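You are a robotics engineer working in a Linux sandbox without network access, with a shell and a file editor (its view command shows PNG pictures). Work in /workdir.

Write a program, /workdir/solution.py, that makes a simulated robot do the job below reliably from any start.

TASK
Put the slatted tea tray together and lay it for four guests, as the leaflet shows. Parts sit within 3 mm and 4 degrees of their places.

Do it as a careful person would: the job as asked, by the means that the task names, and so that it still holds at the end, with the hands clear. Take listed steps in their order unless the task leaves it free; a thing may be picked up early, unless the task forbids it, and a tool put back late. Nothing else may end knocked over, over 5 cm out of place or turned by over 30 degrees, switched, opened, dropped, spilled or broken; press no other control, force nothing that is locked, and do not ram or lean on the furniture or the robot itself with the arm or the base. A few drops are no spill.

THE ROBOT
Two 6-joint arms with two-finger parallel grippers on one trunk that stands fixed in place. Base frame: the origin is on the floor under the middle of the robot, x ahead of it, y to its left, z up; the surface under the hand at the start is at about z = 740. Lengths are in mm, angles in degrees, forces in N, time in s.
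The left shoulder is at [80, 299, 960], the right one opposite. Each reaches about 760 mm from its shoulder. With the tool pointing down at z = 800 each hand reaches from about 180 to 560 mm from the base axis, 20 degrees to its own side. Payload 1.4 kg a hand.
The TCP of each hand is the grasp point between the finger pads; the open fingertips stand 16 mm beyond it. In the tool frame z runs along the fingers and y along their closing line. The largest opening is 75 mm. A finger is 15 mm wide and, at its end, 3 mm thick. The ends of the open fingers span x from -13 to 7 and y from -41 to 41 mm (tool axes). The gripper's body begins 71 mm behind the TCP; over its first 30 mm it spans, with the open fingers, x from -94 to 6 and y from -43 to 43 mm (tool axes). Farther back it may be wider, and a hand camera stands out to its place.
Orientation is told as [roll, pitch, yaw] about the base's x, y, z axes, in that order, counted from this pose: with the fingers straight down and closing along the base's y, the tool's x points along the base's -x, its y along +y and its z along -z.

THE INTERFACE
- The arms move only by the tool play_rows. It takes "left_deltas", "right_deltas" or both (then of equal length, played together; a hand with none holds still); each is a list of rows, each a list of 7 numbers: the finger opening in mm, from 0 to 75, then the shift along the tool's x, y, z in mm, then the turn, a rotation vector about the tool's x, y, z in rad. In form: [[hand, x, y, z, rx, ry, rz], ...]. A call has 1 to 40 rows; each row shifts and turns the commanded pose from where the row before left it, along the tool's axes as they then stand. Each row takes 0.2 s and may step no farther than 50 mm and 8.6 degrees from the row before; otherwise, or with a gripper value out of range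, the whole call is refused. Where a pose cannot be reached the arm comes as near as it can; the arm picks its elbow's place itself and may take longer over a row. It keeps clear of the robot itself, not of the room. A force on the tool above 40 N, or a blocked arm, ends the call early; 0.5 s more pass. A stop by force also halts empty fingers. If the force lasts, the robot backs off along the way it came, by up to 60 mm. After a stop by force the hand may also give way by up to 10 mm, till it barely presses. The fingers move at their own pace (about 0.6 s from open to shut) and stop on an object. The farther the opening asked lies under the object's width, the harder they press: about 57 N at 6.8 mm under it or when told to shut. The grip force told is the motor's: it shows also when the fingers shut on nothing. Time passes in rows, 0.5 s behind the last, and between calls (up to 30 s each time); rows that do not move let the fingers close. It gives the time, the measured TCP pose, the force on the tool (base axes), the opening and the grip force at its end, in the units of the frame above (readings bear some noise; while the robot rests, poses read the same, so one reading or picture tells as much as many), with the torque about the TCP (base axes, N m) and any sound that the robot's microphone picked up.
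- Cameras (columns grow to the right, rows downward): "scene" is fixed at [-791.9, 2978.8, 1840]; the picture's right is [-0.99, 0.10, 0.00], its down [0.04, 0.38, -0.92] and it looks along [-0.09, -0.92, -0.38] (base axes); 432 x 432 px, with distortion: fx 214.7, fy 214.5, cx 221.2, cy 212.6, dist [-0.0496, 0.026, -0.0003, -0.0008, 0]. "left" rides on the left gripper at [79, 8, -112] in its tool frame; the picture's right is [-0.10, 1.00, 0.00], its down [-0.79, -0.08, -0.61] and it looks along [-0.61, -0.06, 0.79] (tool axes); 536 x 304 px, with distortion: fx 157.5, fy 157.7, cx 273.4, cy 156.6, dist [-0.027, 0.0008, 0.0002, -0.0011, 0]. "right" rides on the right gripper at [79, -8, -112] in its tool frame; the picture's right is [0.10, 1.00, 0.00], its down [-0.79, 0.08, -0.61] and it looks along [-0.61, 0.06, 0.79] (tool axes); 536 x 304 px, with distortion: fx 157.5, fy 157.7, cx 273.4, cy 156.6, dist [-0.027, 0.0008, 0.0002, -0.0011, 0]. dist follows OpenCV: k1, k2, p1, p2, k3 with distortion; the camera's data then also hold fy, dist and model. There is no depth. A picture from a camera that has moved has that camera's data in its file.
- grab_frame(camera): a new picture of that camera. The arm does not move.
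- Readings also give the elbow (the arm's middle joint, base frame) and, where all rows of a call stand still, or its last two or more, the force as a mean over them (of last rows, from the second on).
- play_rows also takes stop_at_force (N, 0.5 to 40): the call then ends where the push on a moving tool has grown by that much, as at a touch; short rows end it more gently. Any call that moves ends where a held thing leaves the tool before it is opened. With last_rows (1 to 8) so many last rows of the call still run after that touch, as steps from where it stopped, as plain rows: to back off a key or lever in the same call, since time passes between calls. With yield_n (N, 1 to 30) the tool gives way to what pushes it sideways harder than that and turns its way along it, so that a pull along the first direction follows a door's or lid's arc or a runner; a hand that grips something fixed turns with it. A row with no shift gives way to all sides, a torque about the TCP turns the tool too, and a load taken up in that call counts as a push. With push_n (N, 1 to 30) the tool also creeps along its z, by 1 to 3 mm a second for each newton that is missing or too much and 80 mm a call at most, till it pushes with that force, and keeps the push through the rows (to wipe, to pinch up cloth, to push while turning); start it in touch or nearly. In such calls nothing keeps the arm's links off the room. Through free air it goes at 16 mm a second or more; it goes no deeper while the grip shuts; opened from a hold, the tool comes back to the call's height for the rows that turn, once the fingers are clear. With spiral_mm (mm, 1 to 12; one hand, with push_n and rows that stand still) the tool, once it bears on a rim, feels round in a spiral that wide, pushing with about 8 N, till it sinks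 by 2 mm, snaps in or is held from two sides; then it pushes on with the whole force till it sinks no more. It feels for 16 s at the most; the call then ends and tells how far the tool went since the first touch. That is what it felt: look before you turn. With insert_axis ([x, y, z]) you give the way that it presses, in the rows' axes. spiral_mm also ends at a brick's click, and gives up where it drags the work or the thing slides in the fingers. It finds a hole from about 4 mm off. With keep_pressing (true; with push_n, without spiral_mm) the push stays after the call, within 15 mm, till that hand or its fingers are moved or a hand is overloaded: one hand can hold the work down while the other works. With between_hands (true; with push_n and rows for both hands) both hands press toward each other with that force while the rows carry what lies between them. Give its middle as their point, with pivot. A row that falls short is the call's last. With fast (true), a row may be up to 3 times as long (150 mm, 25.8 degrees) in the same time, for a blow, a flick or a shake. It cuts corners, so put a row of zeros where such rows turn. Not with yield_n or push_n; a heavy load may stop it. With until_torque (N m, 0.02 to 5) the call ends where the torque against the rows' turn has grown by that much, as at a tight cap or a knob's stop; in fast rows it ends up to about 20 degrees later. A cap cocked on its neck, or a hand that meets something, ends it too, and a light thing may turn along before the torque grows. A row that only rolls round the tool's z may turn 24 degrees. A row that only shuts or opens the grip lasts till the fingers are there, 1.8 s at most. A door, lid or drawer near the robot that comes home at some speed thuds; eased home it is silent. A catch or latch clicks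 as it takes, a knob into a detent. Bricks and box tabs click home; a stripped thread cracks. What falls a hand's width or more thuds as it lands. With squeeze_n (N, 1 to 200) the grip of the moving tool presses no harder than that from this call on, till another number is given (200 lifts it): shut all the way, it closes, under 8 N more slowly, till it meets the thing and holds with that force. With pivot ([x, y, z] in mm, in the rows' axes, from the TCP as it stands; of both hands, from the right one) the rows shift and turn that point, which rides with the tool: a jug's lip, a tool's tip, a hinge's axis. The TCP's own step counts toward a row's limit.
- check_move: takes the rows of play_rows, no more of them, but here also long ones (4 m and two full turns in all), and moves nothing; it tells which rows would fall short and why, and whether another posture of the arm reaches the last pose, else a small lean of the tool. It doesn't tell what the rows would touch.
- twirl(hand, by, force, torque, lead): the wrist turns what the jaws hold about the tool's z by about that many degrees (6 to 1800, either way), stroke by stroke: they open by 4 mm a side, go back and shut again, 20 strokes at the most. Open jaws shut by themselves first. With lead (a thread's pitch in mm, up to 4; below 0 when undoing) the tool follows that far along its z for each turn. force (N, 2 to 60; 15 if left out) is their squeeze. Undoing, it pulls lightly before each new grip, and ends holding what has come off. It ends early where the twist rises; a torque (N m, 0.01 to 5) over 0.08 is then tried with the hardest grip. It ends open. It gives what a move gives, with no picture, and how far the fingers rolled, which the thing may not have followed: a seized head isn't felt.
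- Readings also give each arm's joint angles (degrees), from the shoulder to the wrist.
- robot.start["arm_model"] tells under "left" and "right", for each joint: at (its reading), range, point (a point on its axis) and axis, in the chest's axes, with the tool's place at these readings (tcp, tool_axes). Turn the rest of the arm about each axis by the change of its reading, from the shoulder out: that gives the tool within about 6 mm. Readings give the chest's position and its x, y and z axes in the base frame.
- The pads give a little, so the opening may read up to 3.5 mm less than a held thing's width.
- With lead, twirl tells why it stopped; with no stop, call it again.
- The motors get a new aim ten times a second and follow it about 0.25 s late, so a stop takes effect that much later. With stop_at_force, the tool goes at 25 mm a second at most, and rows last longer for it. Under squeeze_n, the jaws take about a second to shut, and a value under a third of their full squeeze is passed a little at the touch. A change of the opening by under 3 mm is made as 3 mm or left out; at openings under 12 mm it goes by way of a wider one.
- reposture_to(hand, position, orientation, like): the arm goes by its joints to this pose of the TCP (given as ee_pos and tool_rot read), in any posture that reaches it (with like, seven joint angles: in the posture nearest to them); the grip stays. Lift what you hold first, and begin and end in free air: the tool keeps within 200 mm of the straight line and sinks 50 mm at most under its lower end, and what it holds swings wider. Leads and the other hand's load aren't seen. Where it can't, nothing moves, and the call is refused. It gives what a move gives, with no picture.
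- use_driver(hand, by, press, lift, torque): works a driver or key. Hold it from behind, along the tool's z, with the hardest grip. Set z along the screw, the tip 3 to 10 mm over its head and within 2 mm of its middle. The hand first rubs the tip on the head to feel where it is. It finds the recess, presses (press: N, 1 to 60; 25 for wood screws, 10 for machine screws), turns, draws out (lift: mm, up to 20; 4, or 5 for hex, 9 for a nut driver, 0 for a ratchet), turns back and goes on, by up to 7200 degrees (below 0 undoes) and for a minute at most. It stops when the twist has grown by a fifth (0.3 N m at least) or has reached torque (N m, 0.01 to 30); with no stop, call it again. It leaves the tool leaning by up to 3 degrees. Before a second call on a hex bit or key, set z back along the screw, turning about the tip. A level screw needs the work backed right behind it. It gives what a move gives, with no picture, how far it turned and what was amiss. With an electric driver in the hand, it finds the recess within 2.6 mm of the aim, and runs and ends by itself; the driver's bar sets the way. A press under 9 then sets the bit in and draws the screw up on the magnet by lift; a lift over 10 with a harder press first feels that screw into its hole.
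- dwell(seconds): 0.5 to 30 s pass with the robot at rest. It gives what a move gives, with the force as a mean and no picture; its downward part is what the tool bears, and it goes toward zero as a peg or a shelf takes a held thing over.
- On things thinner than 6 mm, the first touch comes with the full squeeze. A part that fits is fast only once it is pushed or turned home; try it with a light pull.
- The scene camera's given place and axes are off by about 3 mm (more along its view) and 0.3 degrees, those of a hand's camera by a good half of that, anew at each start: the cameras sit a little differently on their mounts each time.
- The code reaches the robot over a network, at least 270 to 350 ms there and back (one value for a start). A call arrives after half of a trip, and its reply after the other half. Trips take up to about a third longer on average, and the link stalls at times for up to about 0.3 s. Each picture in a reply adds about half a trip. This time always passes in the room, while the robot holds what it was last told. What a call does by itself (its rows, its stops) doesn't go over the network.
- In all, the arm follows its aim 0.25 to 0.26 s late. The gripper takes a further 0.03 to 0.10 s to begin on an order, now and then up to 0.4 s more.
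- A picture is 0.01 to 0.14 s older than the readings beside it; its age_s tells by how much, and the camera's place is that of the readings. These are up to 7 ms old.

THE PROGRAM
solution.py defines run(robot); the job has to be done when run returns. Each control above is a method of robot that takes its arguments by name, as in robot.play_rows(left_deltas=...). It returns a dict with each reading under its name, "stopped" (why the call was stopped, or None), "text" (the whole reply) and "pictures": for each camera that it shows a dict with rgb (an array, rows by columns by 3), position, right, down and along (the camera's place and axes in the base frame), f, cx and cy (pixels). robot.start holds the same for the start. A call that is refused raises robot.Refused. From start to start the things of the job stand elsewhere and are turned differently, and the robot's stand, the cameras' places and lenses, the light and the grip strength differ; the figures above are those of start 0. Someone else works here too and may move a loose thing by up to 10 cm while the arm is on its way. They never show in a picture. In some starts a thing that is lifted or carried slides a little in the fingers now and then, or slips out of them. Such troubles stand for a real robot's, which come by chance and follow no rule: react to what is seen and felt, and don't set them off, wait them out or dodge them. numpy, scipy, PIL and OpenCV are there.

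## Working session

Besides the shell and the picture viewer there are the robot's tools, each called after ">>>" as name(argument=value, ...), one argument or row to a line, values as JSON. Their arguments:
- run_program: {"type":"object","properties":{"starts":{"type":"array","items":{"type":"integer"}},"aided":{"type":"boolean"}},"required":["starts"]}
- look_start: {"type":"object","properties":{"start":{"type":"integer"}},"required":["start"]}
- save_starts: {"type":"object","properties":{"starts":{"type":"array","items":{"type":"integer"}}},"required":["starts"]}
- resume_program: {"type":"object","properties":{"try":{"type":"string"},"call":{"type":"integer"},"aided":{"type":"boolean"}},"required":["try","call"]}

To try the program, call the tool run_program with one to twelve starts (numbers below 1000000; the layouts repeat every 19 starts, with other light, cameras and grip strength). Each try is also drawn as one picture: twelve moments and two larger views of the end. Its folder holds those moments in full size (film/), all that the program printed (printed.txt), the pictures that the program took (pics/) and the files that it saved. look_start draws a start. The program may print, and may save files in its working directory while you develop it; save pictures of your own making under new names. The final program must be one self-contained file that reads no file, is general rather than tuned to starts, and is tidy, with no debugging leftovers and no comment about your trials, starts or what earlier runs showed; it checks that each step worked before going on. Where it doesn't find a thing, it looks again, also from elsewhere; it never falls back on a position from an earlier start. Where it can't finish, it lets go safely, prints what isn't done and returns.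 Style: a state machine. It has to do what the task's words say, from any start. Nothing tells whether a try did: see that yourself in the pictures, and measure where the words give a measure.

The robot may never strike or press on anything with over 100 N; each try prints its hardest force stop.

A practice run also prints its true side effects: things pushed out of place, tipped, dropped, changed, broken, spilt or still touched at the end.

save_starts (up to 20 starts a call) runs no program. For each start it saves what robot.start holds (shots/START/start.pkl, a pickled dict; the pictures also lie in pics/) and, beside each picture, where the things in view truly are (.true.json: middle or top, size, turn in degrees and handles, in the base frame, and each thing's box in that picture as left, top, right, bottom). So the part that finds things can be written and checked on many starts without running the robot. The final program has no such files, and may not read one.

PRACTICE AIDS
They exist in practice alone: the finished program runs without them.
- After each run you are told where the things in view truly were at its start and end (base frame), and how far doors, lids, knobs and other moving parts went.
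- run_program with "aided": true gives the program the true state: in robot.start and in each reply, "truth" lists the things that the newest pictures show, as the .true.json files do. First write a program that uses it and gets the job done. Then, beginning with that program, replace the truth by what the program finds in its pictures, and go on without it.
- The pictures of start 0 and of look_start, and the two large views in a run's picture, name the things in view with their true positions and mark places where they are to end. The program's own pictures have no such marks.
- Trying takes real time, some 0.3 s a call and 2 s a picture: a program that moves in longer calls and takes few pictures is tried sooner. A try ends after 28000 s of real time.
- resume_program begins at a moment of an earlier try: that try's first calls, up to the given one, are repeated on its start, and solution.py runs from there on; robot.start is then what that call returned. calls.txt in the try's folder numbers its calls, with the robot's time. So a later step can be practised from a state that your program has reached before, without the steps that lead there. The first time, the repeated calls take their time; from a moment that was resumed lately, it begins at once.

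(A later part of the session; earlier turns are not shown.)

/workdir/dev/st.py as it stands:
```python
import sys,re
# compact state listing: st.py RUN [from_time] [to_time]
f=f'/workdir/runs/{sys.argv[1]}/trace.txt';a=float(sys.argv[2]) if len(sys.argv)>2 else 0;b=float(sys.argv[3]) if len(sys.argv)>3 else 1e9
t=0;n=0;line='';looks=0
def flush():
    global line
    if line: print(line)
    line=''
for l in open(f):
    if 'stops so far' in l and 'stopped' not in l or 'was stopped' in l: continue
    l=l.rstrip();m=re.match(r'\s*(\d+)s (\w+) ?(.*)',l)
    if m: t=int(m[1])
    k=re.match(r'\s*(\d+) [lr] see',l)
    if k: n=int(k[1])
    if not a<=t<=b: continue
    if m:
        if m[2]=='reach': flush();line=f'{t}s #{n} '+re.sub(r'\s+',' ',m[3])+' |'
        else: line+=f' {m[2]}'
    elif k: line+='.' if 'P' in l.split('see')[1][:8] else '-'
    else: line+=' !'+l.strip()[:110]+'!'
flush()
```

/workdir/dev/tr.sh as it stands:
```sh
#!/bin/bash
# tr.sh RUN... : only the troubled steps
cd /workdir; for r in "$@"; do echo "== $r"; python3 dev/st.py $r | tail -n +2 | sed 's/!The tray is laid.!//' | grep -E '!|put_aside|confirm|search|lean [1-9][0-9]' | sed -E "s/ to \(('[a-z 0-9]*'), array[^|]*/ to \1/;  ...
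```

>>> run_program(
  starts=[402,440,459,478,263,264,265,266,267,268,270,271],
  aided=true,
)

```text
start 402: the program ran to its end; ended at 2053 s after 1370 calls; force stops 0; side effects: none; picture: runs/049_start402/film.png
truly, at the start (base frame, mm): drip pan middle [644.0, 195.0, 752.0], turned -52.0 degrees; slat middle [209.0, -121.0, 746.0], turned -52.0 degrees; slat middle [236.0, -198.0, 746.0], turned -44.0 degrees; slat middle [342.0, -176.0, 746.0], turned -47.0 degrees; slat middle [354.0, -240.0, 746.0], turned -49.0 degrees; slat middle [423.0, -276.0, 746.0], turned -47.0 degrees; slat middle [465.0, -411.0, 746.0], turned 32.0 degrees; clay teapot middle [802.0, 307.0, 768.0], turned 14.0 degrees; clay teapot lid middle [694.0, 362.0, 754.0], turned 7.0 degrees; tea pitcher middle [413.0, -466.0, 773.0], turned -47.0 degrees; tea sieve middle [253.0, -379.0, 753.0], turned 44.0 degrees; tasting cup middle [699.0, 1.0, 756.0], turned 34.0 degrees; tasting cup middle [635.0, -73.0, 756.0], turned -37.0 degrees; tasting cup middle [593.0, -151.0, 756.0], turned -35.0 degrees; tasting cup middle [531.0, -193.0, 756.0], turned -120.0 degrees; tea tray frame middle [474.0, 21.0, 764.0], turned -135.0 degrees
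truly, at the end (base frame, mm): drip pan middle [473.0, 21.0, 760.0], turned -135.0 degrees; slat middle [403.0, -49.0, 782.0], turned -135.0 degrees; slat middle [545.0, 91.0, 782.0], turned 45.0 degrees; slat middle [517.0, 64.0, 782.0], turned 45.0 degrees; slat middle [489.0, 35.0, 782.0], turned 45.0 degrees; slat middle [459.0, 7.0, 782.0], turned 45.0 degrees; slat middle [431.0, -21.0, 782.0], turned 45.0 degrees; clay teapot middle [540.0, 38.0, 816.0], turned -135.0 degrees; clay teapot lid middle [541.0, 37.0, 851.0], turned -12.0 degrees; tea pitcher middle [457.0, -47.0, 821.0], turned 45.0 degrees; tea sieve middle [456.0, -46.0, 853.0], turned 137.0 degrees; tasting cup middle [374.0, -12.0, 804.0], turned 36.0 degrees; tasting cup middle [418.0, 33.0, 804.0], turned 47.0 degrees; tasting cup middle [463.0, 76.0, 804.0], turned 18.0 degrees; tasting cup middle [506.0, 120.0, 804.0], turned 46.0 degrees
SUMMARY troubles 0 states 231 mem 177 [('drip pan', 4), ('slat 5', 2), ('cup 2', 3), ('cup 4', 2)] undone []

start 440: the program ran to its end; ended at 1935 s after 1303 calls; force stops 0; side effects: none; picture: runs/049_start440/film.png
truly, at the start (base frame, mm): drip pan middle [644.0, 195.0, 752.0], turned -52.0 degrees; slat middle [209.0, -121.0, 746.0], turned -52.0 degrees; slat middle [236.0, -198.0, 746.0], turned -44.0 degrees; slat middle [342.0, -176.0, 746.0], turned -47.0 degrees; slat middle [354.0, -240.0, 746.0], turned -49.0 degrees; slat middle [423.0, -276.0, 746.0], turned -47.0 degrees; slat middle [465.0, -411.0, 746.0], turned 32.0 degrees; clay teapot middle [802.0, 307.0, 768.0], turned 14.0 degrees; clay teapot lid middle [694.0, 362.0, 754.0], turned 7.0 degrees; tea pitcher middle [413.0, -466.0, 773.0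], turned -47.0 degrees; tea sieve middle [253.0, -379.0, 753.0], turned 44.0 degrees; tasting cup middle [699.0, 1.0, 756.0], turned 34.0 degrees; tasting cup middle [635.0, -73.0, 756.0], turned -37.0 degrees; tasting cup middle [593.0, -151.0, 756.0], turned -35.0 degrees; tasting cup middle [531.0, -193.0, 756.0], turned -120.0 degrees; tea tray frame middle [474.0, 21.0, 764.0], turned -135.0 degrees
truly, at the end (base frame, mm): drip pan middle [473.0, 23.0, 760.0], turned 45.0 degrees; slat middle [403.0, -49.0, 782.0], turned -135.0 degrees; slat middle [545.0, 91.0, 782.0], turned 45.0 degrees; slat middle [517.0, 63.0, 782.0], turned 45.0 degrees; slat middle [487.0, 36.0, 782.0], turned 45.0 degrees; slat middle [459.0, 7.0, 782.0], turned -135.0 degrees; slat middle [431.0, -20.0, 782.0], turned 45.0 degrees; clay teapot middle [541.0, 38.0, 816.0], turned -135.0 degrees; clay teapot lid middle [542.0, 38.0, 851.0], turned -5.0 degrees; tea pitcher middle [456.0, -47.0, 821.0], turned 46.0 degrees; tea sieve middle [455.0, -46.0, 853.0], turned 137.0 degrees; tasting cup middle [373.0, -12.0, 804.0], turned 8.0 degrees; tasting cup middle [418.0, 34.0, 804.0], turned 47.0 degrees; tasting cup middle [462.0, 76.0, 804.0], turned 19.0 degrees; tasting cup middle [506.0, 121.0, 804.0], turned 44.0 degrees
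SUMMARY troubles 0 states 238 mem 175 [('pitcher', 2), ('sieve', 2), ('cup 1', 2), ('cup 2', 2), ('cup 3', 2), ('cup 4', 2)] undone []

start 459: the program ran to its end; ended at 2341 s after 1584 calls; force stops 0; side effects: none; picture: runs/049_start459/film.png
truly, at the start (base frame, mm): drip pan middle [644.0, 195.0, 752.0], turned -52.0 degrees; slat middle [209.0, -121.0, 746.0], turned -52.0 degrees; slat middle [236.0, -198.0, 746.0], turned -44.0 degrees; slat middle [342.0, -176.0, 746.0], turned -47.0 degrees; slat middle [354.0, -240.0, 746.0], turned -49.0 degrees; slat middle [423.0, -276.0, 746.0], turned -47.0 degrees; slat middle [465.0, -411.0, 746.0], turned 32.0 degrees; clay teapot middle [802.0, 307.0, 768.0], turned 14.0 degrees; clay teapot lid middle [694.0, 362.0, 754.0], turned 7.0 degrees; tea pitcher middle [413.0, -466.0, 773.0], turned -47.0 degrees; tea sieve middle [253.0, -379.0, 753.0], turned 44.0 degrees; tasting cup middle [699.0, 1.0, 756.0], turned 34.0 degrees; tasting cup middle [635.0, -73.0, 756.0], turned -37.0 degrees; tasting cup middle [593.0, -151.0, 756.0], turned -35.0 degrees; tasting cup middle [531.0, -193.0, 756.0], turned -120.0 degrees; tea tray frame middle [474.0, 21.0, 764.0], turned -135.0 degrees
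truly, at the end (base frame, mm): drip pan middle [474.0, 23.0, 760.0], turned 45.0 degrees; slat middle [403.0, -51.0, 782.0], turned -135.0 degrees; slat middle [545.0, 91.0, 782.0], turned 45.0 degrees; slat middle [517.0, 63.0, 782.0], turned 45.0 degrees; slat middle [487.0, 36.0, 782.0], turned 45.0 degrees; slat middle [459.0, 7.0, 782.0], turned 45.0 degrees; slat middle [432.0, -21.0, 782.0], turned 45.0 degrees; clay teapot middle [540.0, 38.0, 816.0], turned -135.0 degrees; clay teapot lid middle [540.0, 39.0, 851.0], turned -9.0 degrees; tea pitcher middle [454.0, -47.0, 821.0], turned 46.0 degrees; tea sieve middle [455.0, -45.0, 853.0], turned 24.0 degrees; tasting cup middle [374.0, -11.0, 804.0], turned 97.0 degrees; tasting cup middle [418.0, 31.0, 804.0], turned 48.0 degrees; tasting cup middle [463.0, 77.0, 804.0], turned 18.0 degrees; tasting cup middle [506.0, 120.0, 804.0], turned 56.0 degrees
SUMMARY troubles 0 states 260 mem 181 [('pitcher', 3), ('sieve', 5), ('cup 2', 3)] undone []

start 478: the program ran to its end; ended at 2218 s after 1442 calls; force stops 0; side effects: none; picture: runs/049_start478/film.png
truly, at the start (base frame, mm): drip pan middle [644.0, 195.0, 752.0], turned -52.0 degrees; slat middle [209.0, -121.0, 746.0], turned -52.0 degrees; slat middle [236.0, -198.0, 746.0], turned -44.0 degrees; slat middle [342.0, -176.0, 746.0], turned -47.0 degrees; slat middle [354.0, -240.0, 746.0], turned -49.0 degrees; slat middle [423.0, -276.0, 746.0], turned -47.0 degrees; slat middle [465.0, -411.0, 746.0], turned 32.0 degrees; clay teapot middle [802.0, 307.0, 768.0], turned 14.0 degrees; clay teapot lid middle [694.0, 362.0, 754.0], turned 7.0 degrees; tea pitcher middle [413.0, -466.0, 773.0], turned -47.0 degrees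; tea sieve middle [253.0, -379.0, 753.0], turned 44.0 degrees; tasting cup middle [699.0, 1.0, 756.0], turned 34.0 degrees; tasting cup middle [635.0, -73.0, 756.0], turned -37.0 degrees; tasting cup middle [593.0, -151.0, 756.0], turned -35.0 degrees; tasting cup middle [531.0, -193.0, 756.0], turned -120.0 degrees; tea tray frame middle [474.0, 21.0, 764.0], turned -135.0 degrees
truly, at the end (base frame, mm): drip pan middle [473.0, 22.0, 760.0], turned -135.0 degrees; slat middle [402.0, -49.0, 782.0], turned -135.0 degrees; slat middle [545.0, 90.0, 782.0], turned 45.0 degrees; slat middle [517.0, 63.0, 782.0], turned 45.0 degrees; slat middle [489.0, 35.0, 782.0], turned 45.0 degrees; slat middle [459.0, 6.0, 782.0], turned -135.0 degrees; slat middle [432.0, -22.0, 782.0], turned 45.0 degrees; clay teapot middle [540.0, 37.0, 816.0], turned -136.0 degrees; clay teapot lid middle [541.0, 38.0, 851.0], turned -19.0 degrees; tea pitcher middle [455.0, -46.0, 821.0], turned 44.0 degrees; tea sieve middle [455.0, -48.0, 853.0], turned -72.0 degrees; tasting cup middle [374.0, -11.0, 804.0], turned -13.0 degrees; tasting cup middle [418.0, 32.0, 804.0], turned 38.0 degrees; tasting cup middle [462.0, 76.0, 804.0], turned 19.0 degrees; tasting cup middle [506.0, 120.0, 804.0], turned 46.0 degrees
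SUMMARY troubles 0 states 249 mem 176 [('drip pan', 4), ('slat 2', 2), ('cup 1', 2), ('cup 2', 3)] undone []

start 263: the program ran to its end; ended at 930 s after 610 calls; force stops 0; side effects: none; picture: runs/049_start263/film.png
truly, at the start (base frame, mm): drip pan middle [337.0, 627.0, 752.0], turned -7.0 degrees; slat middle [228.0, 112.0, 746.0], turned -3.0 degrees; slat middle [294.0, 61.0, 746.0], turned 2.0 degrees; slat middle [355.0, 107.0, 746.0], turned 3.0 degrees; slat middle [410.0, 99.0, 746.0], turned -4.0 degrees; slat middle [471.0, 72.0, 746.0], turned -1.0 degrees; slat middle [532.0, 169.0, 746.0], turned 177.0 degrees; clay teapot middle [359.0, 851.0, 768.0], turned -50.0 degrees; clay teapot lid middle [188.0, 767.0, 754.0], turned -11.0 degrees; tea pitcher middle [310.0, -147.0, 773.0], turned 0.0 degrees; tea sieve middle [405.0, -98.0, 753.0], turned 130.0 degrees; tasting cup middle [475.0, 479.0, 756.0], turned -73.0 degrees; tasting cup middle [545.0, 401.0, 756.0], turned -13.0 degrees; tasting cup middle [526.0, 314.0, 756.0], turned 112.0 degrees; tasting cup middle [629.0, 109.0, 756.0], turned 33.0 degrees; tea tray frame middle [320.0, 350.0, 764.0], turned -90.0 degrees
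truly, at the end (base frame, mm): drip pan middle [320.0, 350.0, 760.0], turned 90.0 degrees; slat middle [319.0, 250.0, 782.0], turned 90.0 degrees; slat middle [320.0, 449.0, 782.0], turned 90.0 degrees; slat middle [320.0, 410.0, 782.0], turned 90.0 degrees; slat middle [320.0, 369.0, 782.0], turned 90.0 degrees; slat middle [321.0, 329.0, 782.0], turned 90.0 degrees; slat middle [320.0, 290.0, 782.0], turned -90.0 degrees; clay teapot middle [354.0, 408.0, 816.0], turned -90.0 degrees; clay teapot lid middle [354.0, 409.0, 851.0], turned -154.0 degrees; tea pitcher middle [355.0, 288.0, 821.0], turned 90.0 degrees; tea sieve middle [354.0, 289.0, 853.0], turned 48.0 degrees; tasting cup middle [273.0, 379.0, 804.0], turned 35.0 degrees; tasting cup middle [273.0, 318.0, 804.0], turned -5.0 degrees; tasting cup middle [272.0, 442.0, 804.0], turned 141.0 degrees; tasting cup middle [274.0, 256.0, 804.0], turned -109.0 degrees; tea tray frame middle [320.0, 349.0, 764.0], turned -90.0 degrees
SUMMARY troubles 0 states 148 mem 156 [] undone []

start 264: the program ran to its end; ended at 1164 s after 812 calls; force stops 0; side effects: none; picture: runs/049_start264/film.png
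truly, at the start (base frame, mm): drip pan middle [328.0, 581.0, 752.0], turned -3.0 degrees; slat middle [216.0, 45.0, 746.0], turned 3.0 degrees; slat middle [289.0, 88.0, 746.0], turned 178.0 degrees; slat middle [360.0, 77.0, 746.0], turned -3.0 degrees; slat middle [415.0, 99.0, 746.0], turned 0.0 degrees; slat middle [470.0, 87.0, 746.0], turned 5.0 degrees; slat middle [692.0, 61.0, 746.0], turned -153.0 degrees; clay teapot middle [436.0, 765.0, 768.0], turned -37.0 degrees; clay teapot lid middle [299.0, 806.0, 754.0], turned -168.0 degrees; tea pitcher middle [511.0, -106.0, 773.0], turned -67.0 degrees; tea sieve middle [292.0, -172.0, 753.0], turned -107.0 degrees; tasting cup middle [521.0, 572.0, 756.0], turned 141.0 degrees; tasting cup middle [530.0, 467.0, 756.0], turned 114.0 degrees; tasting cup middle [453.0, 448.0, 756.0], turned -110.0 degrees; tasting cup middle [470.0, 284.0, 756.0], turned -88.0 degrees; tea tray frame middle [320.0, 350.0, 764.0], turned -90.0 degrees
truly, at the end (base frame, mm): drip pan middle [320.0, 350.0, 760.0], turned 90.0 degrees; slat middle [320.0, 291.0, 782.0], turned 90.0 degrees; slat middle [320.0, 451.0, 782.0], turned -90.0 degrees; slat middle [320.0, 410.0, 782.0], turned 90.0 degrees; slat middle [320.0, 330.0, 782.0], turned 90.0 degrees; slat middle [320.0, 370.0, 782.0], turned 90.0 degrees; slat middle [320.0, 251.0, 782.0], turned -90.0 degrees; clay teapot middle [355.0, 409.0, 816.0], turned -90.0 degrees; clay teapot lid middle [356.0, 410.0, 851.0], turned 122.0 degrees; tea pitcher middle [355.0, 290.0, 821.0], turned 90.0 degrees; tea sieve middle [356.0, 289.0, 853.0], turned -125.0 degrees; tasting cup middle [272.0, 255.0, 804.0], turned -89.0 degrees; tasting cup middle [273.0, 382.0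, 804.0], turned 95.0 degrees; tasting cup middle [273.0, 442.0, 804.0], turned -48.0 degrees; tasting cup middle [273.0, 318.0, 804.0], turned -17.0 degrees; tea tray frame middle [320.0, 350.0, 764.0], turned -90.0 degrees
SUMMARY troubles 0 states 168 mem 163 [('teapot', 2)] undone []

start 265: the program ran to its end; ended at 1248 s after 865 calls; force stops 0; side effects: none; picture: runs/049_start265/film.png
truly, at the start (base frame, mm): drip pan middle [438.0, 601.0, 752.0], turned 178.0 degrees; slat middle [316.0, 18.0, 746.0], turned 4.0 degrees; slat middle [387.0, 71.0, 746.0], turned -2.0 degrees; slat middle [451.0, 67.0, 746.0], turned 12.0 degrees; slat middle [521.0, 86.0, 746.0], turned -1.0 degrees; slat middle [601.0, 156.0, 746.0], turned -2.0 degrees; slat middle [681.0, 2.0, 746.0], turned -20.0 degrees; clay teapot middle [432.0, 872.0, 768.0], turned 176.0 degrees; clay teapot lid middle [401.0, 767.0, 754.0], turned 119.0 degrees; tea pitcher middle [373.0, -137.0, 773.0], turned -28.0 degrees; tea sieve middle [495.0, -146.0, 753.0], turned -13.0 degrees; tasting cup middle [671.0, 670.0, 756.0], turned -177.0 degrees; tasting cup middle [571.0, 397.0, 756.0], turned -86.0 degrees; tasting cup middle [555.0, 290.0, 756.0], turned 78.0 degrees; tasting cup middle [573.0, 472.0, 756.0], turned 21.0 degrees; tea tray frame middle [420.0, 350.0, 764.0], turned -90.0 degrees
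truly, at the end (base frame, mm): drip pan middle [419.0, 349.0, 760.0], turned -90.0 degrees; slat middle [419.0, 450.0, 782.0], turned 90.0 degrees; slat middle [419.0, 410.0, 782.0], turned 90.0 degrees; slat middle [421.0, 370.0, 782.0], turned 90.0 degrees; slat middle [421.0, 291.0, 782.0], turned 90.0 degrees; slat middle [419.0, 330.0, 782.0], turned -90.0 degrees; slat middle [421.0, 251.0, 782.0], turned -90.0 degrees; clay teapot middle [454.0, 409.0, 816.0], turned -90.0 degrees; clay teapot lid middle [455.0, 411.0, 851.0], turned 116.0 degrees; tea pitcher middle [454.0, 291.0, 821.0], turned 89.0 degrees; tea sieve middle [453.0, 291.0, 853.0], turned -8.0 degrees; tasting cup middle [373.0, 258.0, 804.0], turned -91.0 degrees; tasting cup middle [373.0, 444.0, 804.0], turned 47.0 degrees; tasting cup middle [372.0, 382.0, 804.0], turned -149.0 degrees; tasting cup middle [374.0, 318.0, 804.0], turned 13.0 degrees; tea tray frame middle [420.0, 350.0, 764.0], turned -90.0 degrees
SUMMARY troubles 0 states 179 mem 163 [('pitcher', 2), ('lid', 2)] undone []

start 266: the program ran to its end; ended at 1347 s after 894 calls; force stops 0; side effects: none; picture: runs/049_start266/film.png
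truly, at the start (base frame, mm): drip pan middle [419.0, 589.0, 752.0], turned 2.0 degrees; slat middle [314.0, 63.0, 746.0], turned 3.0 degrees; slat middle [388.0, 90.0, 746.0], turned -7.0 degrees; slat middle [459.0, 75.0, 746.0], turned -7.0 degrees; slat middle [515.0, 99.0, 746.0], turned 0.0 degrees; slat middle [571.0, 60.0, 746.0], turned -4.0 degrees; slat middle [737.0, 167.0, 746.0], turned 94.0 degrees; clay teapot middle [436.0, 734.0, 768.0], turned -87.0 degrees; clay teapot lid middle [361.0, 767.0, 754.0], turned -117.0 degrees; tea pitcher middle [465.0, -101.0, 773.0], turned 40.0 degrees; tea sieve middle [374.0, -110.0, 753.0], turned -77.0 degrees; tasting cup middle [554.0, 397.0, 756.0], turned 27.0 degrees; tasting cup middle [596.0, 541.0, 756.0], turned -177.0 degrees; tasting cup middle [591.0, 239.0, 756.0], turned 106.0 degrees; tasting cup middle [649.0, 24.0, 756.0], turned -145.0 degrees; tea tray frame middle [420.0, 350.0, 764.0], turned -90.0 degrees
truly, at the end (base frame, mm): drip pan middle [419.0, 350.0, 760.0], turned 90.0 degrees; slat middle [420.0, 450.0, 782.0], turned 90.0 degrees; slat middle [421.0, 411.0, 782.0], turned 90.0 degrees; slat middle [421.0, 370.0, 782.0], turned 90.0 degrees; slat middle [420.0, 331.0, 782.0], turned 90.0 degrees; slat middle [419.0, 291.0, 782.0], turned -90.0 degrees; slat middle [420.0, 251.0, 782.0], turned 90.0 degrees; clay teapot middle [455.0, 409.0, 816.0], turned -88.0 degrees; clay teapot lid middle [455.0, 411.0, 851.0], turned -172.0 degrees; tea pitcher middle [455.0, 289.0, 821.0], turned 90.0 degrees; tea sieve middle [456.0, 289.0, 853.0], turned -26.0 degrees; tasting cup middle [372.0, 445.0, 804.0], turned 86.0 degrees; tasting cup middle [373.0, 319.0, 804.0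], turned 132.0 degrees; tasting cup middle [372.0, 382.0, 804.0], turned -57.0 degrees; tasting cup middle [374.0, 259.0, 804.0], turned 84.0 degrees; tea tray frame middle [420.0, 350.0, 764.0], turned -90.0 degrees
SUMMARY troubles 1 states 175 mem 215 [('pitcher', 2), ('lid', 2), ('cup 1', 2)] undone []

start 267: the program ran to its end; ended at 980 s after 629 calls; force stops 0; side effects: none; picture: runs/049_start267/film.png
truly, at the start (base frame, mm): drip pan middle [339.0, 600.0, 752.0], turned -2.0 degrees; slat middle [231.0, 61.0, 746.0], turned -6.0 degrees; slat middle [298.0, 110.0, 746.0], turned -1.0 degrees; slat middle [352.0, 71.0, 746.0], turned 5.0 degrees; slat middle [413.0, 79.0, 746.0], turned -2.0 degrees; slat middle [464.0, 75.0, 746.0], turned 0.0 degrees; slat middle [522.0, 92.0, 746.0], turned 175.0 degrees; clay teapot middle [318.0, 859.0, 768.0], turned -161.0 degrees; clay teapot lid middle [448.0, 744.0, 754.0], turned 41.0 degrees; tea pitcher middle [545.0, -111.0, 773.0], turned -35.0 degrees; tea sieve middle [330.0, -109.0, 753.0], turned 169.0 degrees; tasting cup middle [505.0, 387.0, 756.0], turned 121.0 degrees; tasting cup middle [515.0, 544.0, 756.0], turned 67.0 degrees; tasting cup middle [487.0, 309.0, 756.0], turned -19.0 degrees; tasting cup middle [497.0, 227.0, 756.0], turned 38.0 degrees; tea tray frame middle [320.0, 350.0, 764.0], turned -90.0 degrees
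truly, at the end (base frame, mm): drip pan middle [321.0, 351.0, 760.0], turned 90.0 degrees; slat middle [320.0, 252.0, 782.0], turned 90.0 degrees; slat middle [321.0, 412.0, 782.0], turned 90.0 degrees; slat middle [320.0, 451.0, 782.0], turned 90.0 degrees; slat middle [320.0, 371.0, 782.0], turned 90.0 degrees; slat middle [321.0, 331.0, 782.0], turned 90.0 degrees; slat middle [320.0, 292.0, 782.0], turned 90.0 degrees; clay teapot middle [357.0, 412.0, 816.0], turned -90.0 degrees; clay teapot lid middle [357.0, 412.0, 851.0], turned 15.0 degrees; tea pitcher middle [355.0, 292.0, 821.0], turned 91.0 degrees; tea sieve middle [356.0, 292.0, 853.0], turned -60.0 degrees; tasting cup middle [273.0, 383.0, 804.0], turned 140.0 degrees; tasting cup middle [274.0, 257.0, 804.0], turned -174.0 degrees; tasting cup middle [272.0, 445.0, 804.0], turned -10.0 degrees; tasting cup middle [273.0, 320.0, 804.0], turned 106.0 degrees; tea tray frame middle [320.0, 351.0, 764.0], turned -90.0 degrees
SUMMARY troubles 1 states 148 mem 160 [] undone []

start 268: the program ran to its end; ended at 1340 s after 926 calls; force stops 0; side effects: none; picture: runs/049_start268/film.png
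truly, at the start (base frame, mm): drip pan middle [357.0, 591.0, 752.0], turned 5.0 degrees; slat middle [243.0, 313.0, 746.0], turned 3.0 degrees; slat middle [292.0, 78.0, 746.0], turned -15.0 degrees; slat middle [402.0, 83.0, 746.0], turned -6.0 degrees; slat middle [462.0, 94.0, 746.0], turned 1.0 degrees; slat middle [526.0, 107.0, 746.0], turned -6.0 degrees; slat middle [583.0, 84.0, 746.0], turned 1.0 degrees; clay teapot middle [462.0, 853.0, 768.0], turned -55.0 degrees; clay teapot lid middle [547.0, 677.0, 754.0], turned -93.0 degrees; tea pitcher middle [472.0, -67.0, 773.0], turned -78.0 degrees; tea sieve middle [312.0, -89.0, 753.0], turned 176.0 degrees; tasting cup middle [565.0, 609.0, 756.0], turned -2.0 degrees; tasting cup middle [571.0, 290.0, 756.0], turned 39.0 degrees; tasting cup middle [559.0, 412.0, 756.0], turned -119.0 degrees; tasting cup middle [647.0, 12.0, 756.0], turned 113.0 degrees; tea tray frame middle [370.0, 350.0, 764.0], turned -90.0 degrees
truly, at the end (base frame, mm): drip pan middle [371.0, 353.0, 760.0], turned 90.0 degrees; slat middle [371.0, 252.0, 782.0], turned 90.0 degrees; slat middle [370.0, 451.0, 782.0], turned 90.0 degrees; slat middle [371.0, 412.0, 782.0], turned 90.0 degrees; slat middle [371.0, 372.0, 782.0], turned 90.0 degrees; slat middle [371.0, 331.0, 782.0], turned -90.0 degrees; slat middle [371.0, 291.0, 782.0], turned -90.0 degrees; clay teapot middle [404.0, 411.0, 816.0], turned -90.0 degrees; clay teapot lid middle [404.0, 412.0, 851.0], turned 145.0 degrees; tea pitcher middle [405.0, 291.0, 821.0], turned 89.0 degrees; tea sieve middle [406.0, 292.0, 853.0], turned -166.0 degrees; tasting cup middle [322.0, 322.0, 804.0], turned -93.0 degrees; tasting cup middle [322.0, 383.0, 804.0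], turned -112.0 degrees; tasting cup middle [323.0, 443.0, 804.0], turned 30.0 degrees; tasting cup middle [323.0, 259.0, 804.0], turned 0.0 degrees; tea tray frame middle [370.0, 351.0, 764.0], turned -90.0 degrees
SUMMARY troubles 0 states 180 mem 166 [('cup 3', 2)] undone []

start 270: the program ran to its end; ended at 1404 s after 971 calls; force stops 0; side effects: none; picture: runs/049_start270/film.png
truly, at the start (base frame, mm): drip pan middle [326.0, 629.0, 752.0], turned 0.0 degrees; slat middle [240.0, 166.0, 746.0], turned 2.0 degrees; slat middle [295.0, 149.0, 746.0], turned 1.0 degrees; slat middle [357.0, 135.0, 746.0], turned -6.0 degrees; slat middle [415.0, 149.0, 746.0], turned 0.0 degrees; slat middle [479.0, 146.0, 746.0], turned 2.0 degrees; slat middle [609.0, 63.0, 746.0], turned 3.0 degrees; clay teapot middle [509.0, 823.0, 768.0], turned 29.0 degrees; clay teapot lid middle [235.0, 908.0, 754.0], turned 101.0 degrees; tea pitcher middle [478.0, 0.0, 773.0], turned -39.0 degrees; tea sieve middle [365.0, -100.0, 753.0], turned 68.0 degrees; tasting cup middle [512.0, 690.0, 756.0], turned 54.0 degrees; tasting cup middle [466.0, 481.0, 756.0], turned -119.0 degrees; tasting cup middle [460.0, 365.0, 756.0], turned -89.0 degrees; tasting cup middle [469.0, 283.0, 756.0], turned -87.0 degrees; tea tray frame middle [320.0, 400.0, 764.0], turned -90.0 degrees
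truly, at the end (base frame, mm): drip pan middle [321.0, 402.0, 760.0], turned 90.0 degrees; slat middle [321.0, 342.0, 782.0], turned 90.0 degrees; slat middle [320.0, 500.0, 782.0], turned 90.0 degrees; slat middle [320.0, 461.0, 782.0], turned 90.0 degrees; slat middle [321.0, 421.0, 782.0], turned 90.0 degrees; slat middle [320.0, 381.0, 782.0], turned 90.0 degrees; slat middle [321.0, 302.0, 782.0], turned -90.0 degrees; clay teapot middle [355.0, 460.0, 816.0], turned -90.0 degrees; clay teapot lid middle [354.0, 461.0, 851.0], turned 114.0 degrees; tea pitcher middle [355.0, 341.0, 821.0], turned 91.0 degrees; tea sieve middle [355.0, 340.0, 853.0], turned -132.0 degrees; tasting cup middle [272.0, 307.0, 804.0], turned 75.0 degrees; tasting cup middle [273.0, 432.0, 804.0], turned -48.0 degrees; tasting cup middle [272.0, 370.0, 804.0], turned -49.0 degrees; tasting cup middle [273.0, 494.0, 804.0], turned -29.0 degrees; tea tray frame middle [320.0, 401.0, 764.0], turned -90.0 degrees
SUMMARY troubles 3 states 185 mem 235 [('cup 1', 2), ('cup 4', 2)] undone []

start 271: the program ran to its end; ended at 1035 s after 695 calls; force stops 0; side effects: none; picture: runs/049_start271/film.png
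truly, at the start (base frame, mm): drip pan middle [382.0, 601.0, 752.0], turned 0.0 degrees; slat middle [260.0, 108.0, 746.0], turned 15.0 degrees; slat middle [344.0, 53.0, 746.0], turned 169.0 degrees; slat middle [408.0, 20.0, 746.0], turned -179.0 degrees; slat middle [471.0, 106.0, 746.0], turned -1.0 degrees; slat middle [525.0, 91.0, 746.0], turned 1.0 degrees; slat middle [615.0, 12.0, 746.0], turned -25.0 degrees; clay teapot middle [388.0, 793.0, 768.0], turned -15.0 degrees; clay teapot lid middle [285.0, 768.0, 754.0], turned -4.0 degrees; tea pitcher middle [486.0, -49.0, 773.0], turned 67.0 degrees; tea sieve middle [427.0, -156.0, 753.0], turned -174.0 degrees; tasting cup middle [596.0, 521.0, 756.0], turned 88.0 degrees; tasting cup middle [535.0, 404.0, 756.0], turned -154.0 degrees; tasting cup middle [537.0, 309.0, 756.0], turned -78.0 degrees; tasting cup middle [600.0, 232.0, 756.0], turned -113.0 degrees; tea tray frame middle [370.0, 350.0, 764.0], turned -90.0 degrees
truly, at the end (base frame, mm): drip pan middle [370.0, 350.0, 760.0], turned 90.0 degrees; slat middle [369.0, 410.0, 782.0], turned 90.0 degrees; slat middle [369.0, 450.0, 782.0], turned -90.0 degrees; slat middle [371.0, 330.0, 782.0], turned -90.0 degrees; slat middle [370.0, 370.0, 782.0], turned 90.0 degrees; slat middle [371.0, 291.0, 782.0], turned 90.0 degrees; slat middle [370.0, 251.0, 782.0], turned -90.0 degrees; clay teapot middle [404.0, 409.0, 816.0], turned -90.0 degrees; clay teapot lid middle [405.0, 411.0, 851.0], turned 67.0 degrees; tea pitcher middle [406.0, 290.0, 821.0], turned 90.0 degrees; tea sieve middle [405.0, 289.0, 853.0], turned -163.0 degrees; tasting cup middle [322.0, 257.0, 804.0], turned 138.0 degrees; tasting cup middle [322.0, 381.0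, 804.0], turned -132.0 degrees; tasting cup middle [323.0, 443.0, 804.0], turned -76.0 degrees; tasting cup middle [321.0, 319.0, 804.0], turned -112.0 degrees; tea tray frame middle [370.0, 350.0, 764.0], turned -90.0 degrees
SUMMARY troubles 0 states 172 mem 163 [('teapot', 3), ('lid', 2)] undone []
```

```bash
cd /workdir/dev && python3 fin.py 049; cd ..; dev/tr.sh 049_start402 049_start459 049_start478 049_start266 049_start270 049_start267 | cut -c1-260
```

```text
049_start263 rip pan 1.0 slat 1.4 teapot 1.0 lid 1.0 pitcher 1.0 sieve 1.0 cup 1.0
049_start264 rip pan 0.0 slat 1.0 teapot 0.0 lid 1.0 pitcher 0.0 sieve 1.4 cup 2.2
049_start265 rip pan 1.4 slat 1.4 teapot 1.0 lid 1.0 pitcher 1.4/1 sieve 2.2 cup 1.4
049_start266 rip pan 1.0 slat 1.4 teapot 0.0/2 lid 1.0 pitcher 1.0 sieve 1.4 cup 2.2
049_start267 rip pan 1.0 slat 1.4 teapot 2.8!! lid 2.2 pitcher 1.0/1 sieve 1.4 cup 1.4
049_start268 rip pan 2.2 slat 1.4 teapot 1.4 lid 1.4 pitcher 0.0/1 sieve 1.4 cup 2.2
049_start270 rip pan 1.4 slat 1.4 teapot 0.0 lid 1.0 pitcher 0.0/1 sieve 1.0 cup 1.4
049_start271 rip pan 0.0 slat 1.4 teapot 1.0 lid 1.0 pitcher 1.0 sieve 1.0 cup 2.0
049_start402 rip pan 1.0 slat 0.9 teapot 0.5 lid 1.7 pitcher 1.1 sieve 0.4 cup 1.1
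049_start440 rip pan 2.2 slat 1.5 teapot 0.5 lid 1.1 pitcher 0.9/1 sieve 1.3 cup 2.1
049_start459 rip pan 2.2 slat 1.6 teapot 0.5 lid 0.4 pitcher 1.6/1 sieve 1.2 cup 1.6
049_start478 rip pan 1.4 slat 1.7 teapot 1.1/1 lid 0.7 pitcher 1.3/1 sieve 2.3 cup 1.1
== 049_start402
47s #25 drip pan left fam 0 at [637 183 740. ] lean 0 tilt 30 to 'drip pan'|. grasp..... carry.. set_down.... put_aside carry.. set_aside.. check..
1981s #1327 cup 4 left fam 0 at [364 -20 788] lean 0 tilt 10 to 'cup 4'|. grasp.. carry.. set_down....... check.. inspect.. finish  
== 049_start459
827s #539 teapot left fam 0 at [611 284 740] lean 0 tilt 30 to 'teapot'|. confirm.
1048s #692 sieve right fam 0 at [448 -59 839] lean 0 tilt 0 to 'sieve'|. grasp..... carry.. set_down.. feel_in..... feel_in...... feel_in.... feel_in.... feel_in.. put_aside carry.. set_aside.. check..
2236s #1511 cup 4 left fam 0 at [ 305 -101 740] lean 0 tilt 0 to 'cup 4'|. grasp..... carry.. set_down................ check.. inspect.. finish  
== 049_start478
47s #25 drip pan left fam 0 at [635 184 740. ] lean 0 tilt 30 to 'drip pan'|. grasp.. carry.. set_down..... put_aside carry.. set_aside.... check..
415s #265 slat 2 right fam 0 at [ 329 -183. 740. ] lean 0 tilt 0 to 'table'|. confirm.
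442s #270 slat 2 left fam 0 at [ 277 -145 740. ] lean 0 tilt 20 to 'slat 2'|. grasp... carry.. set_down....... feel_in........ feel_in......... feel_in......... feel_in......... feel_in.. put_aside carry.. set_aside.. check..
1284s #835 teapot left fam 0 at [609 287 740. ] lean 0 tilt 30 to 'teapot'|. confirm.
2156s #1414 cup 4 right fam 0 at [ 513 -196 739] lean 0 tilt 0 to 'cup 4'|. grasp.. carry.. set_down.. check.. inspect.. finish  
== 049_start266
98s #56 slat 1 left fam 0 at [301 63 740. ] lean 0 tilt 0 to 'slat 1'|. grasp.. carry. !the held thing left the tool! recover search----- !MEM search 143 -> 215!
1280s #854 cup 4 left fam 0 at [455 73 740. ] lean 0 tilt 0 to 'cup 4'|. grasp..... carry.. set_down... check... inspect.. finish  
== 049_start270
456s #314 slat 6 right fam 2 at [606 64 740. ] lean 0 tilt 50 to 'table'|. grasp.... carry- !the held thing left the tool! recover search----- !MEM search 153 -> 222!
711s #489 pitcher left fam 0 at [473 -0 739] lean 0 tilt 20 to 'pitcher'|. grasp... !grasp: the pitcher is not where it was! recover.
800s #556 teapot left fam 0 at [505 818 740] lean 1 tilt 53 to 'table'|. grasp...... !the held thing left the tool! recover search-----
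1351s #933 cup 4 left fam 0 at [271 311. 788] lean 0 tilt 10 to 'cup 4'|. grasp.. carry.. set_down....... check.. inspect.. finish  
== 049_start267
84s #47 slat 1 left fam 0 at [351 65 740. ] lean 0 tilt 0 to 'slat 1'|. grasp- !grasp: the slat is not where it was! recover. confirm.
923s #599 cup 4 left fam 0 at [523. 534 739] lean 1 tilt 1 to 'cup 4'|. grasp... carry.. set_down.. check.. inspect.. finish  
```

```bash
cd /workdir && awk '/reach teapot/{p=1} /reach (pitcher|sieve|cup)/{p=0} /reach lid/{p=1} p' runs/049_start267/trace.txt | grep -v "grasp \[" | sed -E 's/inhand.*//; s/M\[.*T\[/T[/' | cut -c1-150 | tail -32; cat dev/dist.py | head -30
```

```text
   631s grasp 
   642s carry width 57.7
    409 l see  8F P0.76   
    411 l see 11F P0.75   est [ 2.3 -1.4 26.8] yaw 0.4 lean 2.3 TRUE [ 1.  -1.  28.5] yaw 1.0 tilt 1 
   649s set_down 
    413 l see 11F P0.76   est [ 0.3 -1.9  4.7] yaw 0.2 lean 0.2 TRUE [ 1.  -1.   5.5] yaw 0.0 tilt 1 
    416 l see 10F P0.75   est [ 0.  -0.9  6.2] yaw -0.1 lean 0.3 TRUE [1.  0.  7.5] yaw 0.0 tilt 1 
    419 l see 10F P0.74   est [ 1.3 -0.4  7.1] yaw -0.2 lean 0.4 TRUE [2.  0.  8.5] yaw 0.0 tilt 1 
    422 l see 10F P0.75   est [-0.2  0.   7.4] yaw 0.1 lean 0.2 TRUE [0.  0.  8.5] yaw 0.0 tilt 1 
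    424 l see 10F P0.77   est [-0.4  0.9 -0.8] yaw -0.0 lean 0.2 TRUE [0.  1.  0.5] yaw 0.0 tilt 1 
   670s check width 65.8
    428 l see 11F P0.89   est [-0.8  1.   0. ] yaw 0.0 lean 0.0 TRUE [-1.   1.  -0.5] yaw 0.0 tilt 0 T[356.0, 412.0, 816.0] -90.0 0
    430 l see 11F P0.93   est [-0.9  1.1  0. ] yaw 0.0 lean 0.0 TRUE [-1.   1.  -0.5] yaw 0.0 tilt 0 T[356.0, 412.0, 816.0] -90.0 0
    432 l see 11F P0.93   est [-1.   1.1  0. ] yaw -0.1 lean 0.0 TRUE [-1.   1.  -0.5] yaw 0.0 tilt 0 T[356.0, 412.0, 816.0] -90.0 0
    434 l see 13F P0.92   est [-0.8  1.1  0. ] yaw -0.2 lean 0.0 TRUE [-1.   1.  -0.5] yaw 0.0 tilt 0 T[356.0, 412.0, 816.0] -90.0 0
   737s reach lid left fam 0 at [457.4 734.3 739.8] lean 0 tilt 30 to ('lid', array([361.6, 405.3]))
   742s grasp 
   766s carry width 12.9
    491 l see  2  P1.00   
    493 l see 14F P0.87   est [-2.8 -0.2 30.9] yaw 0.0 lean 0.7 TRUE [-3.  0. 33.] yaw -0.0 tilt 1 
   771s set_down 
    495 l see 14F P1.00   est [ 1.3 -1.6  9. ] yaw 0.0 lean 2.5 TRUE [ 1. -1. 12.] yaw -0.0 tilt 1 
    498 l see 14F P0.96   est [ 0.3  0.4 12.9] yaw 0.0 lean 0.8 TRUE [ 0.  0. 15.] yaw -0.0 tilt 1 
    500 l see 14F P0.81   est [ 0.7  1.4 -1. ] yaw 0.0 lean 0.5 TRUE [0. 1. 1.] yaw -0.0 tilt 2 
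    502 l see 14F P0.86   est [ 0.5  2.  17.7] yaw 0.0 lean 0.6 TRUE [ 0.  1. 20.] yaw -0.0 tilt 2 
    504 l see 14F P0.79   est [-0.1  0.9 15.1] yaw 0.0 lean 0.1 TRUE [-1.  0. 17.] yaw -0.0 tilt 3 
    507 l see 14F P0.86   est [ 0.4 -1.1 11.8] yaw 0.0 lean 0.2 TRUE [ 0. -2. 14.] yaw -0.0 tilt 3 
    510 l see 14F P0.79   est [ 0.4  0.  13.2] yaw -0.0 lean 0.1 TRUE [ 0.  0. 15.] yaw -0.0 tilt 3 
    512 l see 14F P0.88   est [ 0.6  0.9 -0.4] yaw -0.0 lean 0.3 TRUE [0. 0. 1.] yaw -0.0 tilt 3 
   799s check width 20.9
    516 l see 12F P0.82   est [ 0.7  0.5 -0. ] yaw -0.0 lean 0.0 TRUE [0. 1. 0.] yaw -0.0 tilt 0 T[357.0, 412.0, 851.0] 15.0 0
    518 l see 13F P0.92   est [ 0.7  0.5 -0.1] yaw 0.0 lean 0.0 TRUE [0. 1. 0.] yaw -0.0 tilt 0 T[357.0, 412.0, 851.0] 15.0 0
# signed true errors in the frame's axes, averaged over all looks after the part was done
import sys,os
from runlib import *
G={PAN:[(0,0,760)],SLAT:[(x,0,782) for x in range(-100,101,40)],TEAPOT:[(-59,35,816)],PITCHER:[(60,35,821)],LID:[(-60,35,851)],SIEVE:[(60,35,853)],CUP:[(x,-47,804) for x in (-93,-31,31,93)]}
E={}
for name in sorted(os.listdir('/workdir/runs')):
    if not name.startswith(tuple(sys.argv[1:])) or not os.path.exists(f'/workdir/runs/{name}/log.pkl'): continue
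    L=pickle.load(open(f'/workdir/runs/{name}/log.pkl','rb'));ls=[l for l in L['looks'] if l['state']=='inspect' and l['truth']][-2:]
    if not ls: continue
    T={(t['name'],*np.round(np.array(t['centre'][:2])/15)):t for l in ls for t in l['truth'] if t['name'] in NAME};F=[t for t in T.values() if t['name']=='tea tray frame'][0]
    if abs(F['yaw']+90)>5: continue
    B=inverse(flat(*F['centre'][:2],0,F['yaw']));P=ls[-1]['parts'];Fe=P[0][1]
    for t in T.values():
        sh=NAME[t['name']]
        if sh is FRAME: continue
        p=apply(B,np.array([t['centre']]))[0];g=min(G[sh],key=lambda g:length(p-g))
        e=min([(inverse(Fe)@U)[:2,3]+((1,0) if sh is TEAPOT else 0) for n,U,_,_ in P if n==sh.name],key=lambda e:length(e-g[:2]))
        E.setdefault(sh.name+(str(g[0]) if sh is CUP else ''),[]).append(np.r_[(p-g)[:2],e-g[:2]])
np.set_printoptions(precision=2,suppress=True)
for k,a in sorted(E.items()):
    a=np.array(a);d=a[:,:2]-a[:,2:];print(f'{k:9s}',len(a),'true mean',a[:,:2].mean(0),'sd',a[:,:2].std(0),'| est mean',a[:,2:].mean(0),'sd',a[:,2:].std(0),'| diff mean',d.mean(0),'sd',d.std(0),'max',length(a[:,:2]).max().round(1))
```

```bash
cd /workdir && f(){ awk -v a=$2 -v b=$3 '$2~/^[lr]$/{p=($1>=a&&$1<=b)} p' runs/$1/trace.txt | grep -v "grasp \[" | sed -E 's/inhand.*//; s/M\[.*T\[/T[/; s/ +/ /g' | cut -c1-130; }; echo 478 pan; f 049_start478 36 200 | grep -v "^ [0-9]*s \(carry\|grasp\)" | head -60; echo 478 slat; f 049_start478 283 310
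```

```text
478 pan
 36 l see 5 P0.67 est [ 3.9 -4.9 48.9] yaw -0.0 lean 0.9 TRUE [ 2.1 -3.5 45.7] yaw 0.0 tilt 1 
 70s set_down 
 38 l see 5F P0.94 est [ 3.8 -6.2 36.7] yaw -0.3 lean 1.3 TRUE [ 2.1 -3.5 33.7] yaw 0.0 tilt 1 
 41 l see 4 P0.96 est [-1.6 2.6 43.9] yaw 0.0 lean 0.4 TRUE [-3.5 4.9 40.7] yaw 1.0 tilt 0 
 44 l see 4 P0.97 est [ 0.6 -0. 42.4] yaw -0.0 lean 0.3 TRUE [-1.4 2.8 39.7] yaw 1.0 tilt 0 
 46 l see 5F P0.97 est [ 1.1 2.3 31.9] yaw 0.3 lean 0.9 TRUE [-2.1 4.9 28.7] yaw 0.0 tilt 1 
 49 l see 5F P0.97 est [ 1.3 2.1 31.9] yaw 0.3 lean 0.9 TRUE [-2.1 4.9 28.7] yaw 0.0 tilt 1 
 88s put_aside 
 51 l see 5 P0.68 
 53 l see 7F P0.99 est [-6. 1.6 35.8] yaw 0.5 lean 1.3 
 94s set_aside 
 55 l see 6F P1.00 est [-2.6 2.3 6.8] yaw 0.1 lean 0.3 
 58 l see 6F P1.00 est [2.9 2.2 9.8] yaw 0.1 lean 0.7 
 61 l see 6F P1.00 est [-1.4 0.1 9.5] yaw 0.1 lean 0.3 
 63 l see 4F P1.00 est [1.1 0.2 1. ] yaw 0.0 lean 0.2 
 111s check width 15.7
 67 l see 6F P1.00 est [ 1.2 -0.4 0. ] yaw -0.1 lean 0.0 T[640.0, 206.0, 752.0] -29.0 0
 69 l see 8F P1.00 est [ 1.1 -0.5 0.1] yaw -0.1 lean 0.0 T[640.0, 206.0, 752.0] -29.0 0
 114s reach drip pan left fam 0 at [635.7 194. 740.1] lean 0 tilt 30 to ('drip pan', array([465.8, 11.7]))
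 87 l see 8F P1.00 
 89 l see 4 P0.98 est [ 1.7 -0.7 44.2] yaw 0.4 lean 0.7 TRUE [-0.7 2.1 40.7] yaw 0.0 tilt 1 
 144s set_down 
 91 l see 4 P0.96 est [ 0.8 -0.8 39.1] yaw -0.0 lean 0.5 TRUE [-1.4 1.4 35.7] yaw 0.0 tilt 0 
 94 l see 4 P1.00 est [-0.2 -0.7 42.3] yaw -0.0 lean 0.1 TRUE [-2.8 1.4 38.7] yaw 0.0 tilt 1 
 96 l see 5F P1.00 est [ 0.1 -0.4 19.5] yaw 0.2 lean 0.6 TRUE [-2.8 1.4 16.7] yaw 0.0 tilt 1 
 98 l see 5F P1.00 est [0.7 0.5 3.1] yaw -0.1 lean 0.4 TRUE [-2.1 2.1 0.7] yaw 0.0 tilt 0 
 160s check width 15.7
 102 l see 6F P1.00 est [-1.7 3. 0.1] yaw 0.1 lean 0.1 TRUE [-1.4 2.8 -0.3] yaw 0.0 tilt 0 T[477.0, 20.0, 760.0] 45.0 0
 104 l see 6F P1.00 est [-1.8 3.1 0.1] yaw 0.1 lean 0.1 TRUE [-1.4 2.8 -0.3] yaw 0.0 tilt 0 T[477.0, 20.0, 760.0] 45.0 0
 106 l see 9F P1.00 est [-2.5 3.1 0.2] yaw 0.1 lean 0.1 TRUE [-1.4 2.8 -0.3] yaw 0.0 tilt 0 T[477.0, 20.0, 760.0] 45.0 0
 108 l see 11F P1.00 est [-1.6 3.1 0.3] yaw 0.0 lean 0.2 TRUE [-1.4 2.8 -0.3] yaw 0.0 tilt 0 T[477.0, 20.0, 760.0] 45.0 0
 171s reach drip pan left fam 0 at [468. 10.7 748.3] lean 0 tilt 0 to ('drip pan', array([464.7, 11.8]))
 123 l see 7F P1.00 est [-1.1 -3.9 24.8] yaw -0.3 lean 2.1 TRUE [-1.4 -4.2 23.7] yaw 0.0 tilt 2 
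 125 l see 7F P1.00 est [ 1. -3.9 45.4] yaw -0.1 lean 0.6 TRUE [ 0.7 -4.9 44.7] yaw 0.0 tilt 0 
 195s set_down 
 127 l see 7F P1.00 est [ 1.1 -2.7 42. ] yaw -0.1 lean 0.2 TRUE [ 0.7 -3.5 40.7] yaw 0.0 tilt 0 
 129 l see 7F P1.00 est [ 2.3 -1.6 18.6] yaw -0.1 lean 0.2 TRUE [ 2.1 -2.1 17.7] yaw 0.0 tilt 0 
 131 l see 7F P1.00 est [ 3.3 -2.7 1.4] yaw -0.0 lean 0.2 TRUE [ 2.8 -2.8 0.7] yaw 0.0 tilt 0 
 208s check width 15.7
 135 l see 6F P1.00 est [ 3.5 -2.6 0. ] yaw 0.0 lean 0.0 TRUE [ 2.8 -2.8 -0.3] yaw 0.0 tilt 0 T[470.0, 21.0, 760.0] 45.0 0
 137 l see 8F P1.00 est [ 3.6 -2.5 0. ] yaw 0.1 lean 0.0 TRUE [ 2.8 -2.8 -0.3] yaw 0.0 tilt 0 T[470.0, 21.0, 760.0] 45.0 0
 139 l see 9F P0.95 est [ 2.2 -2.5 0.1] yaw 0.1 lean 0.1 TRUE [ 2.8 -2.8 -0.3] yaw 0.0 tilt 0 T[470.0, 21.0, 760.0] 45.0 0
 141 l see 11F P1.00 est [ 2.7 -2.4 0.2] yaw 0.1 lean 0.1 TRUE [ 2.8 -2.8 -0.3] yaw 0.0 tilt 0 T[470.0, 21.0, 760.0] 45.0 0
 222s reach drip pan left fam 0 at [461.1 11.2 748.3] lean 0 tilt 0 to ('drip pan', array([464.7, 11.4]))
 165 l see 6F P1.00 est [ 3.1 -4.7 25.9] yaw 0.0 lean 0.9 TRUE [ 3.5 -4.9 24.7] yaw 0.0 tilt 1 
 168 l see 7F P1.00 est [-0. -3. 48.7] yaw 0.0 lean 0.8 TRUE [-0.7 -3.5 47.7] yaw 0.0 tilt 1 
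 266s set_down 
 170 l see 7F P1.00 est [ 2.2 -2.7 40. ] yaw 0.0 lean 0.8 TRUE [ 1.4 -2.8 39.7] yaw 0.0 tilt 0 
 173 l see 7F P1.00 est [ 0.3 0.5 43.7] yaw -0.1 lean 0.2 TRUE [-0.7 -0.7 42.7] yaw 0.0 tilt 1 
 175 l see 7F P1.00 est [-0.5 -1. 17.4] yaw 0.3 lean 0.2 TRUE [-1.4 -1.4 16.7] yaw 0.0 tilt 1 
 178 l see 7F P1.00 est [-0.5 2. 19.8] yaw -0.1 lean 0.5 TRUE [-1.4 1.4 18.7] yaw 0.0 tilt 1 
 181 l see 7F P1.00 est [-0.4 0.9 22. ] yaw -0.1 lean 0.1 TRUE [-1.4 0. 21.7] yaw 0.0 tilt 1 
 184 l see 7F P1.00 est [ 0.6 -2.3 16.1] yaw -0.2 lean 0.3 TRUE [ 0. -2.8 15.7] yaw 0.0 tilt 1 
 187 l see 7F P1.00 est [ 0.7 -2.3 19.3] yaw -0.0 lean 0.4 TRUE [-0.7 -3.5 18.7] yaw 0.0 tilt 0 
 190 l see 7F P1.00 est [ 0. 3.4 21.5] yaw -0.0 lean 1.0 TRUE [-0.7 2.1 20.7] yaw 0.0 tilt 2 
 192 l see 7F P1.00 est [ 0.6 -0.8 1.9] yaw -0.1 lean 0.1 TRUE [-0.7 -2.1 1.7] yaw 0.0 tilt 1 
 300s check width 15.7
 196 l see 6F P1.00 est [ 0.7 -1.2 0. ] yaw -0.1 lean 0.0 TRUE [ 0. -1.4 -0.3] yaw 0.0 tilt 0 T[473.0, 22.0, 760.0] -135.0 0
 198 l see 7F P1.00 est [ 0.7 -1.2 0. ] yaw -0.1 lean 0.0 TRUE [ 0. -1.4 -0.3] yaw 0.0 tilt 0 T[473.0, 22.0, 760.0] -135.0 0
 304s reach slat 1 left fam 0 at [ 223.6 -202.5 740. ] lean 0 tilt 10 to ('slat 1', array([536.8, 80.5]))
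478 slat
 283 l see 7 P1.00 
 285 l see 9F P0.87 est [ 0.4 1.7 40.6] yaw 0.2 lean 0.9 TRUE [-0.1 2.1 40. ] yaw 0.0 tilt 1 
 470s set_down 
 287 l see 8F P1.00 est [-1.5 -1.8 16.1] yaw 0.4 lean 0.2 TRUE [-2.2 -1.4 15. ] yaw 0.0 tilt 0 
 290 l see 8F P0.98 est [-1.3 0.4 19.1] yaw 0.1 lean 0.1 TRUE [-2.2 1.4 18. ] yaw 0.0 tilt 0 
 293 l see 8F P1.00 est [-0.1 -0.8 13.3] yaw 0.0 lean 0.6 TRUE [-0.8 0. 13. ] yaw 0.0 tilt 1 
 296 l see 8F P1.00 est [ 0.4 0.9 14.7] yaw 0.1 lean 0.2 TRUE [-0.1 2.1 14. ] yaw 0.0 tilt 0 
 299 l see 9F P0.95 est [-0.3 0.4 17.5] yaw -0.2 lean 0.3 TRUE [-0.8 1.4 17. ] yaw 0.0 tilt 0 
 302 l see 9F P0.98 est [-0.8 2.4 19.3] yaw -0.0 lean 0.5 TRUE [-1.5 3.5 19. ] yaw 0.0 tilt 1 
 304 l see 8F P0.98 est [-0.1 6.3 7.5] yaw 0.3 lean 3.3 TRUE [-0.8 7.1 7. ] yaw 0.0 tilt 4 
 493s feel_in 
 306 l see 8F P0.93 est [0.1 7. 7. ] yaw 0.3 lean 4.5 TRUE [-0.8 7.1 6. ] yaw 0.0 tilt 5 
 308 l see 8F P0.90 est [ 0.1 6.2 26.5] yaw 0.1 lean 4.1 TRUE [-0.8 5.7 26. ] yaw 0.0 tilt 4 
 310 l see 8F P0.98 est [-2. -0.3 15.8] yaw 0.3 lean 0.3 TRUE [-2.2 0. 15. ] yaw 0.0 tilt 0 
```

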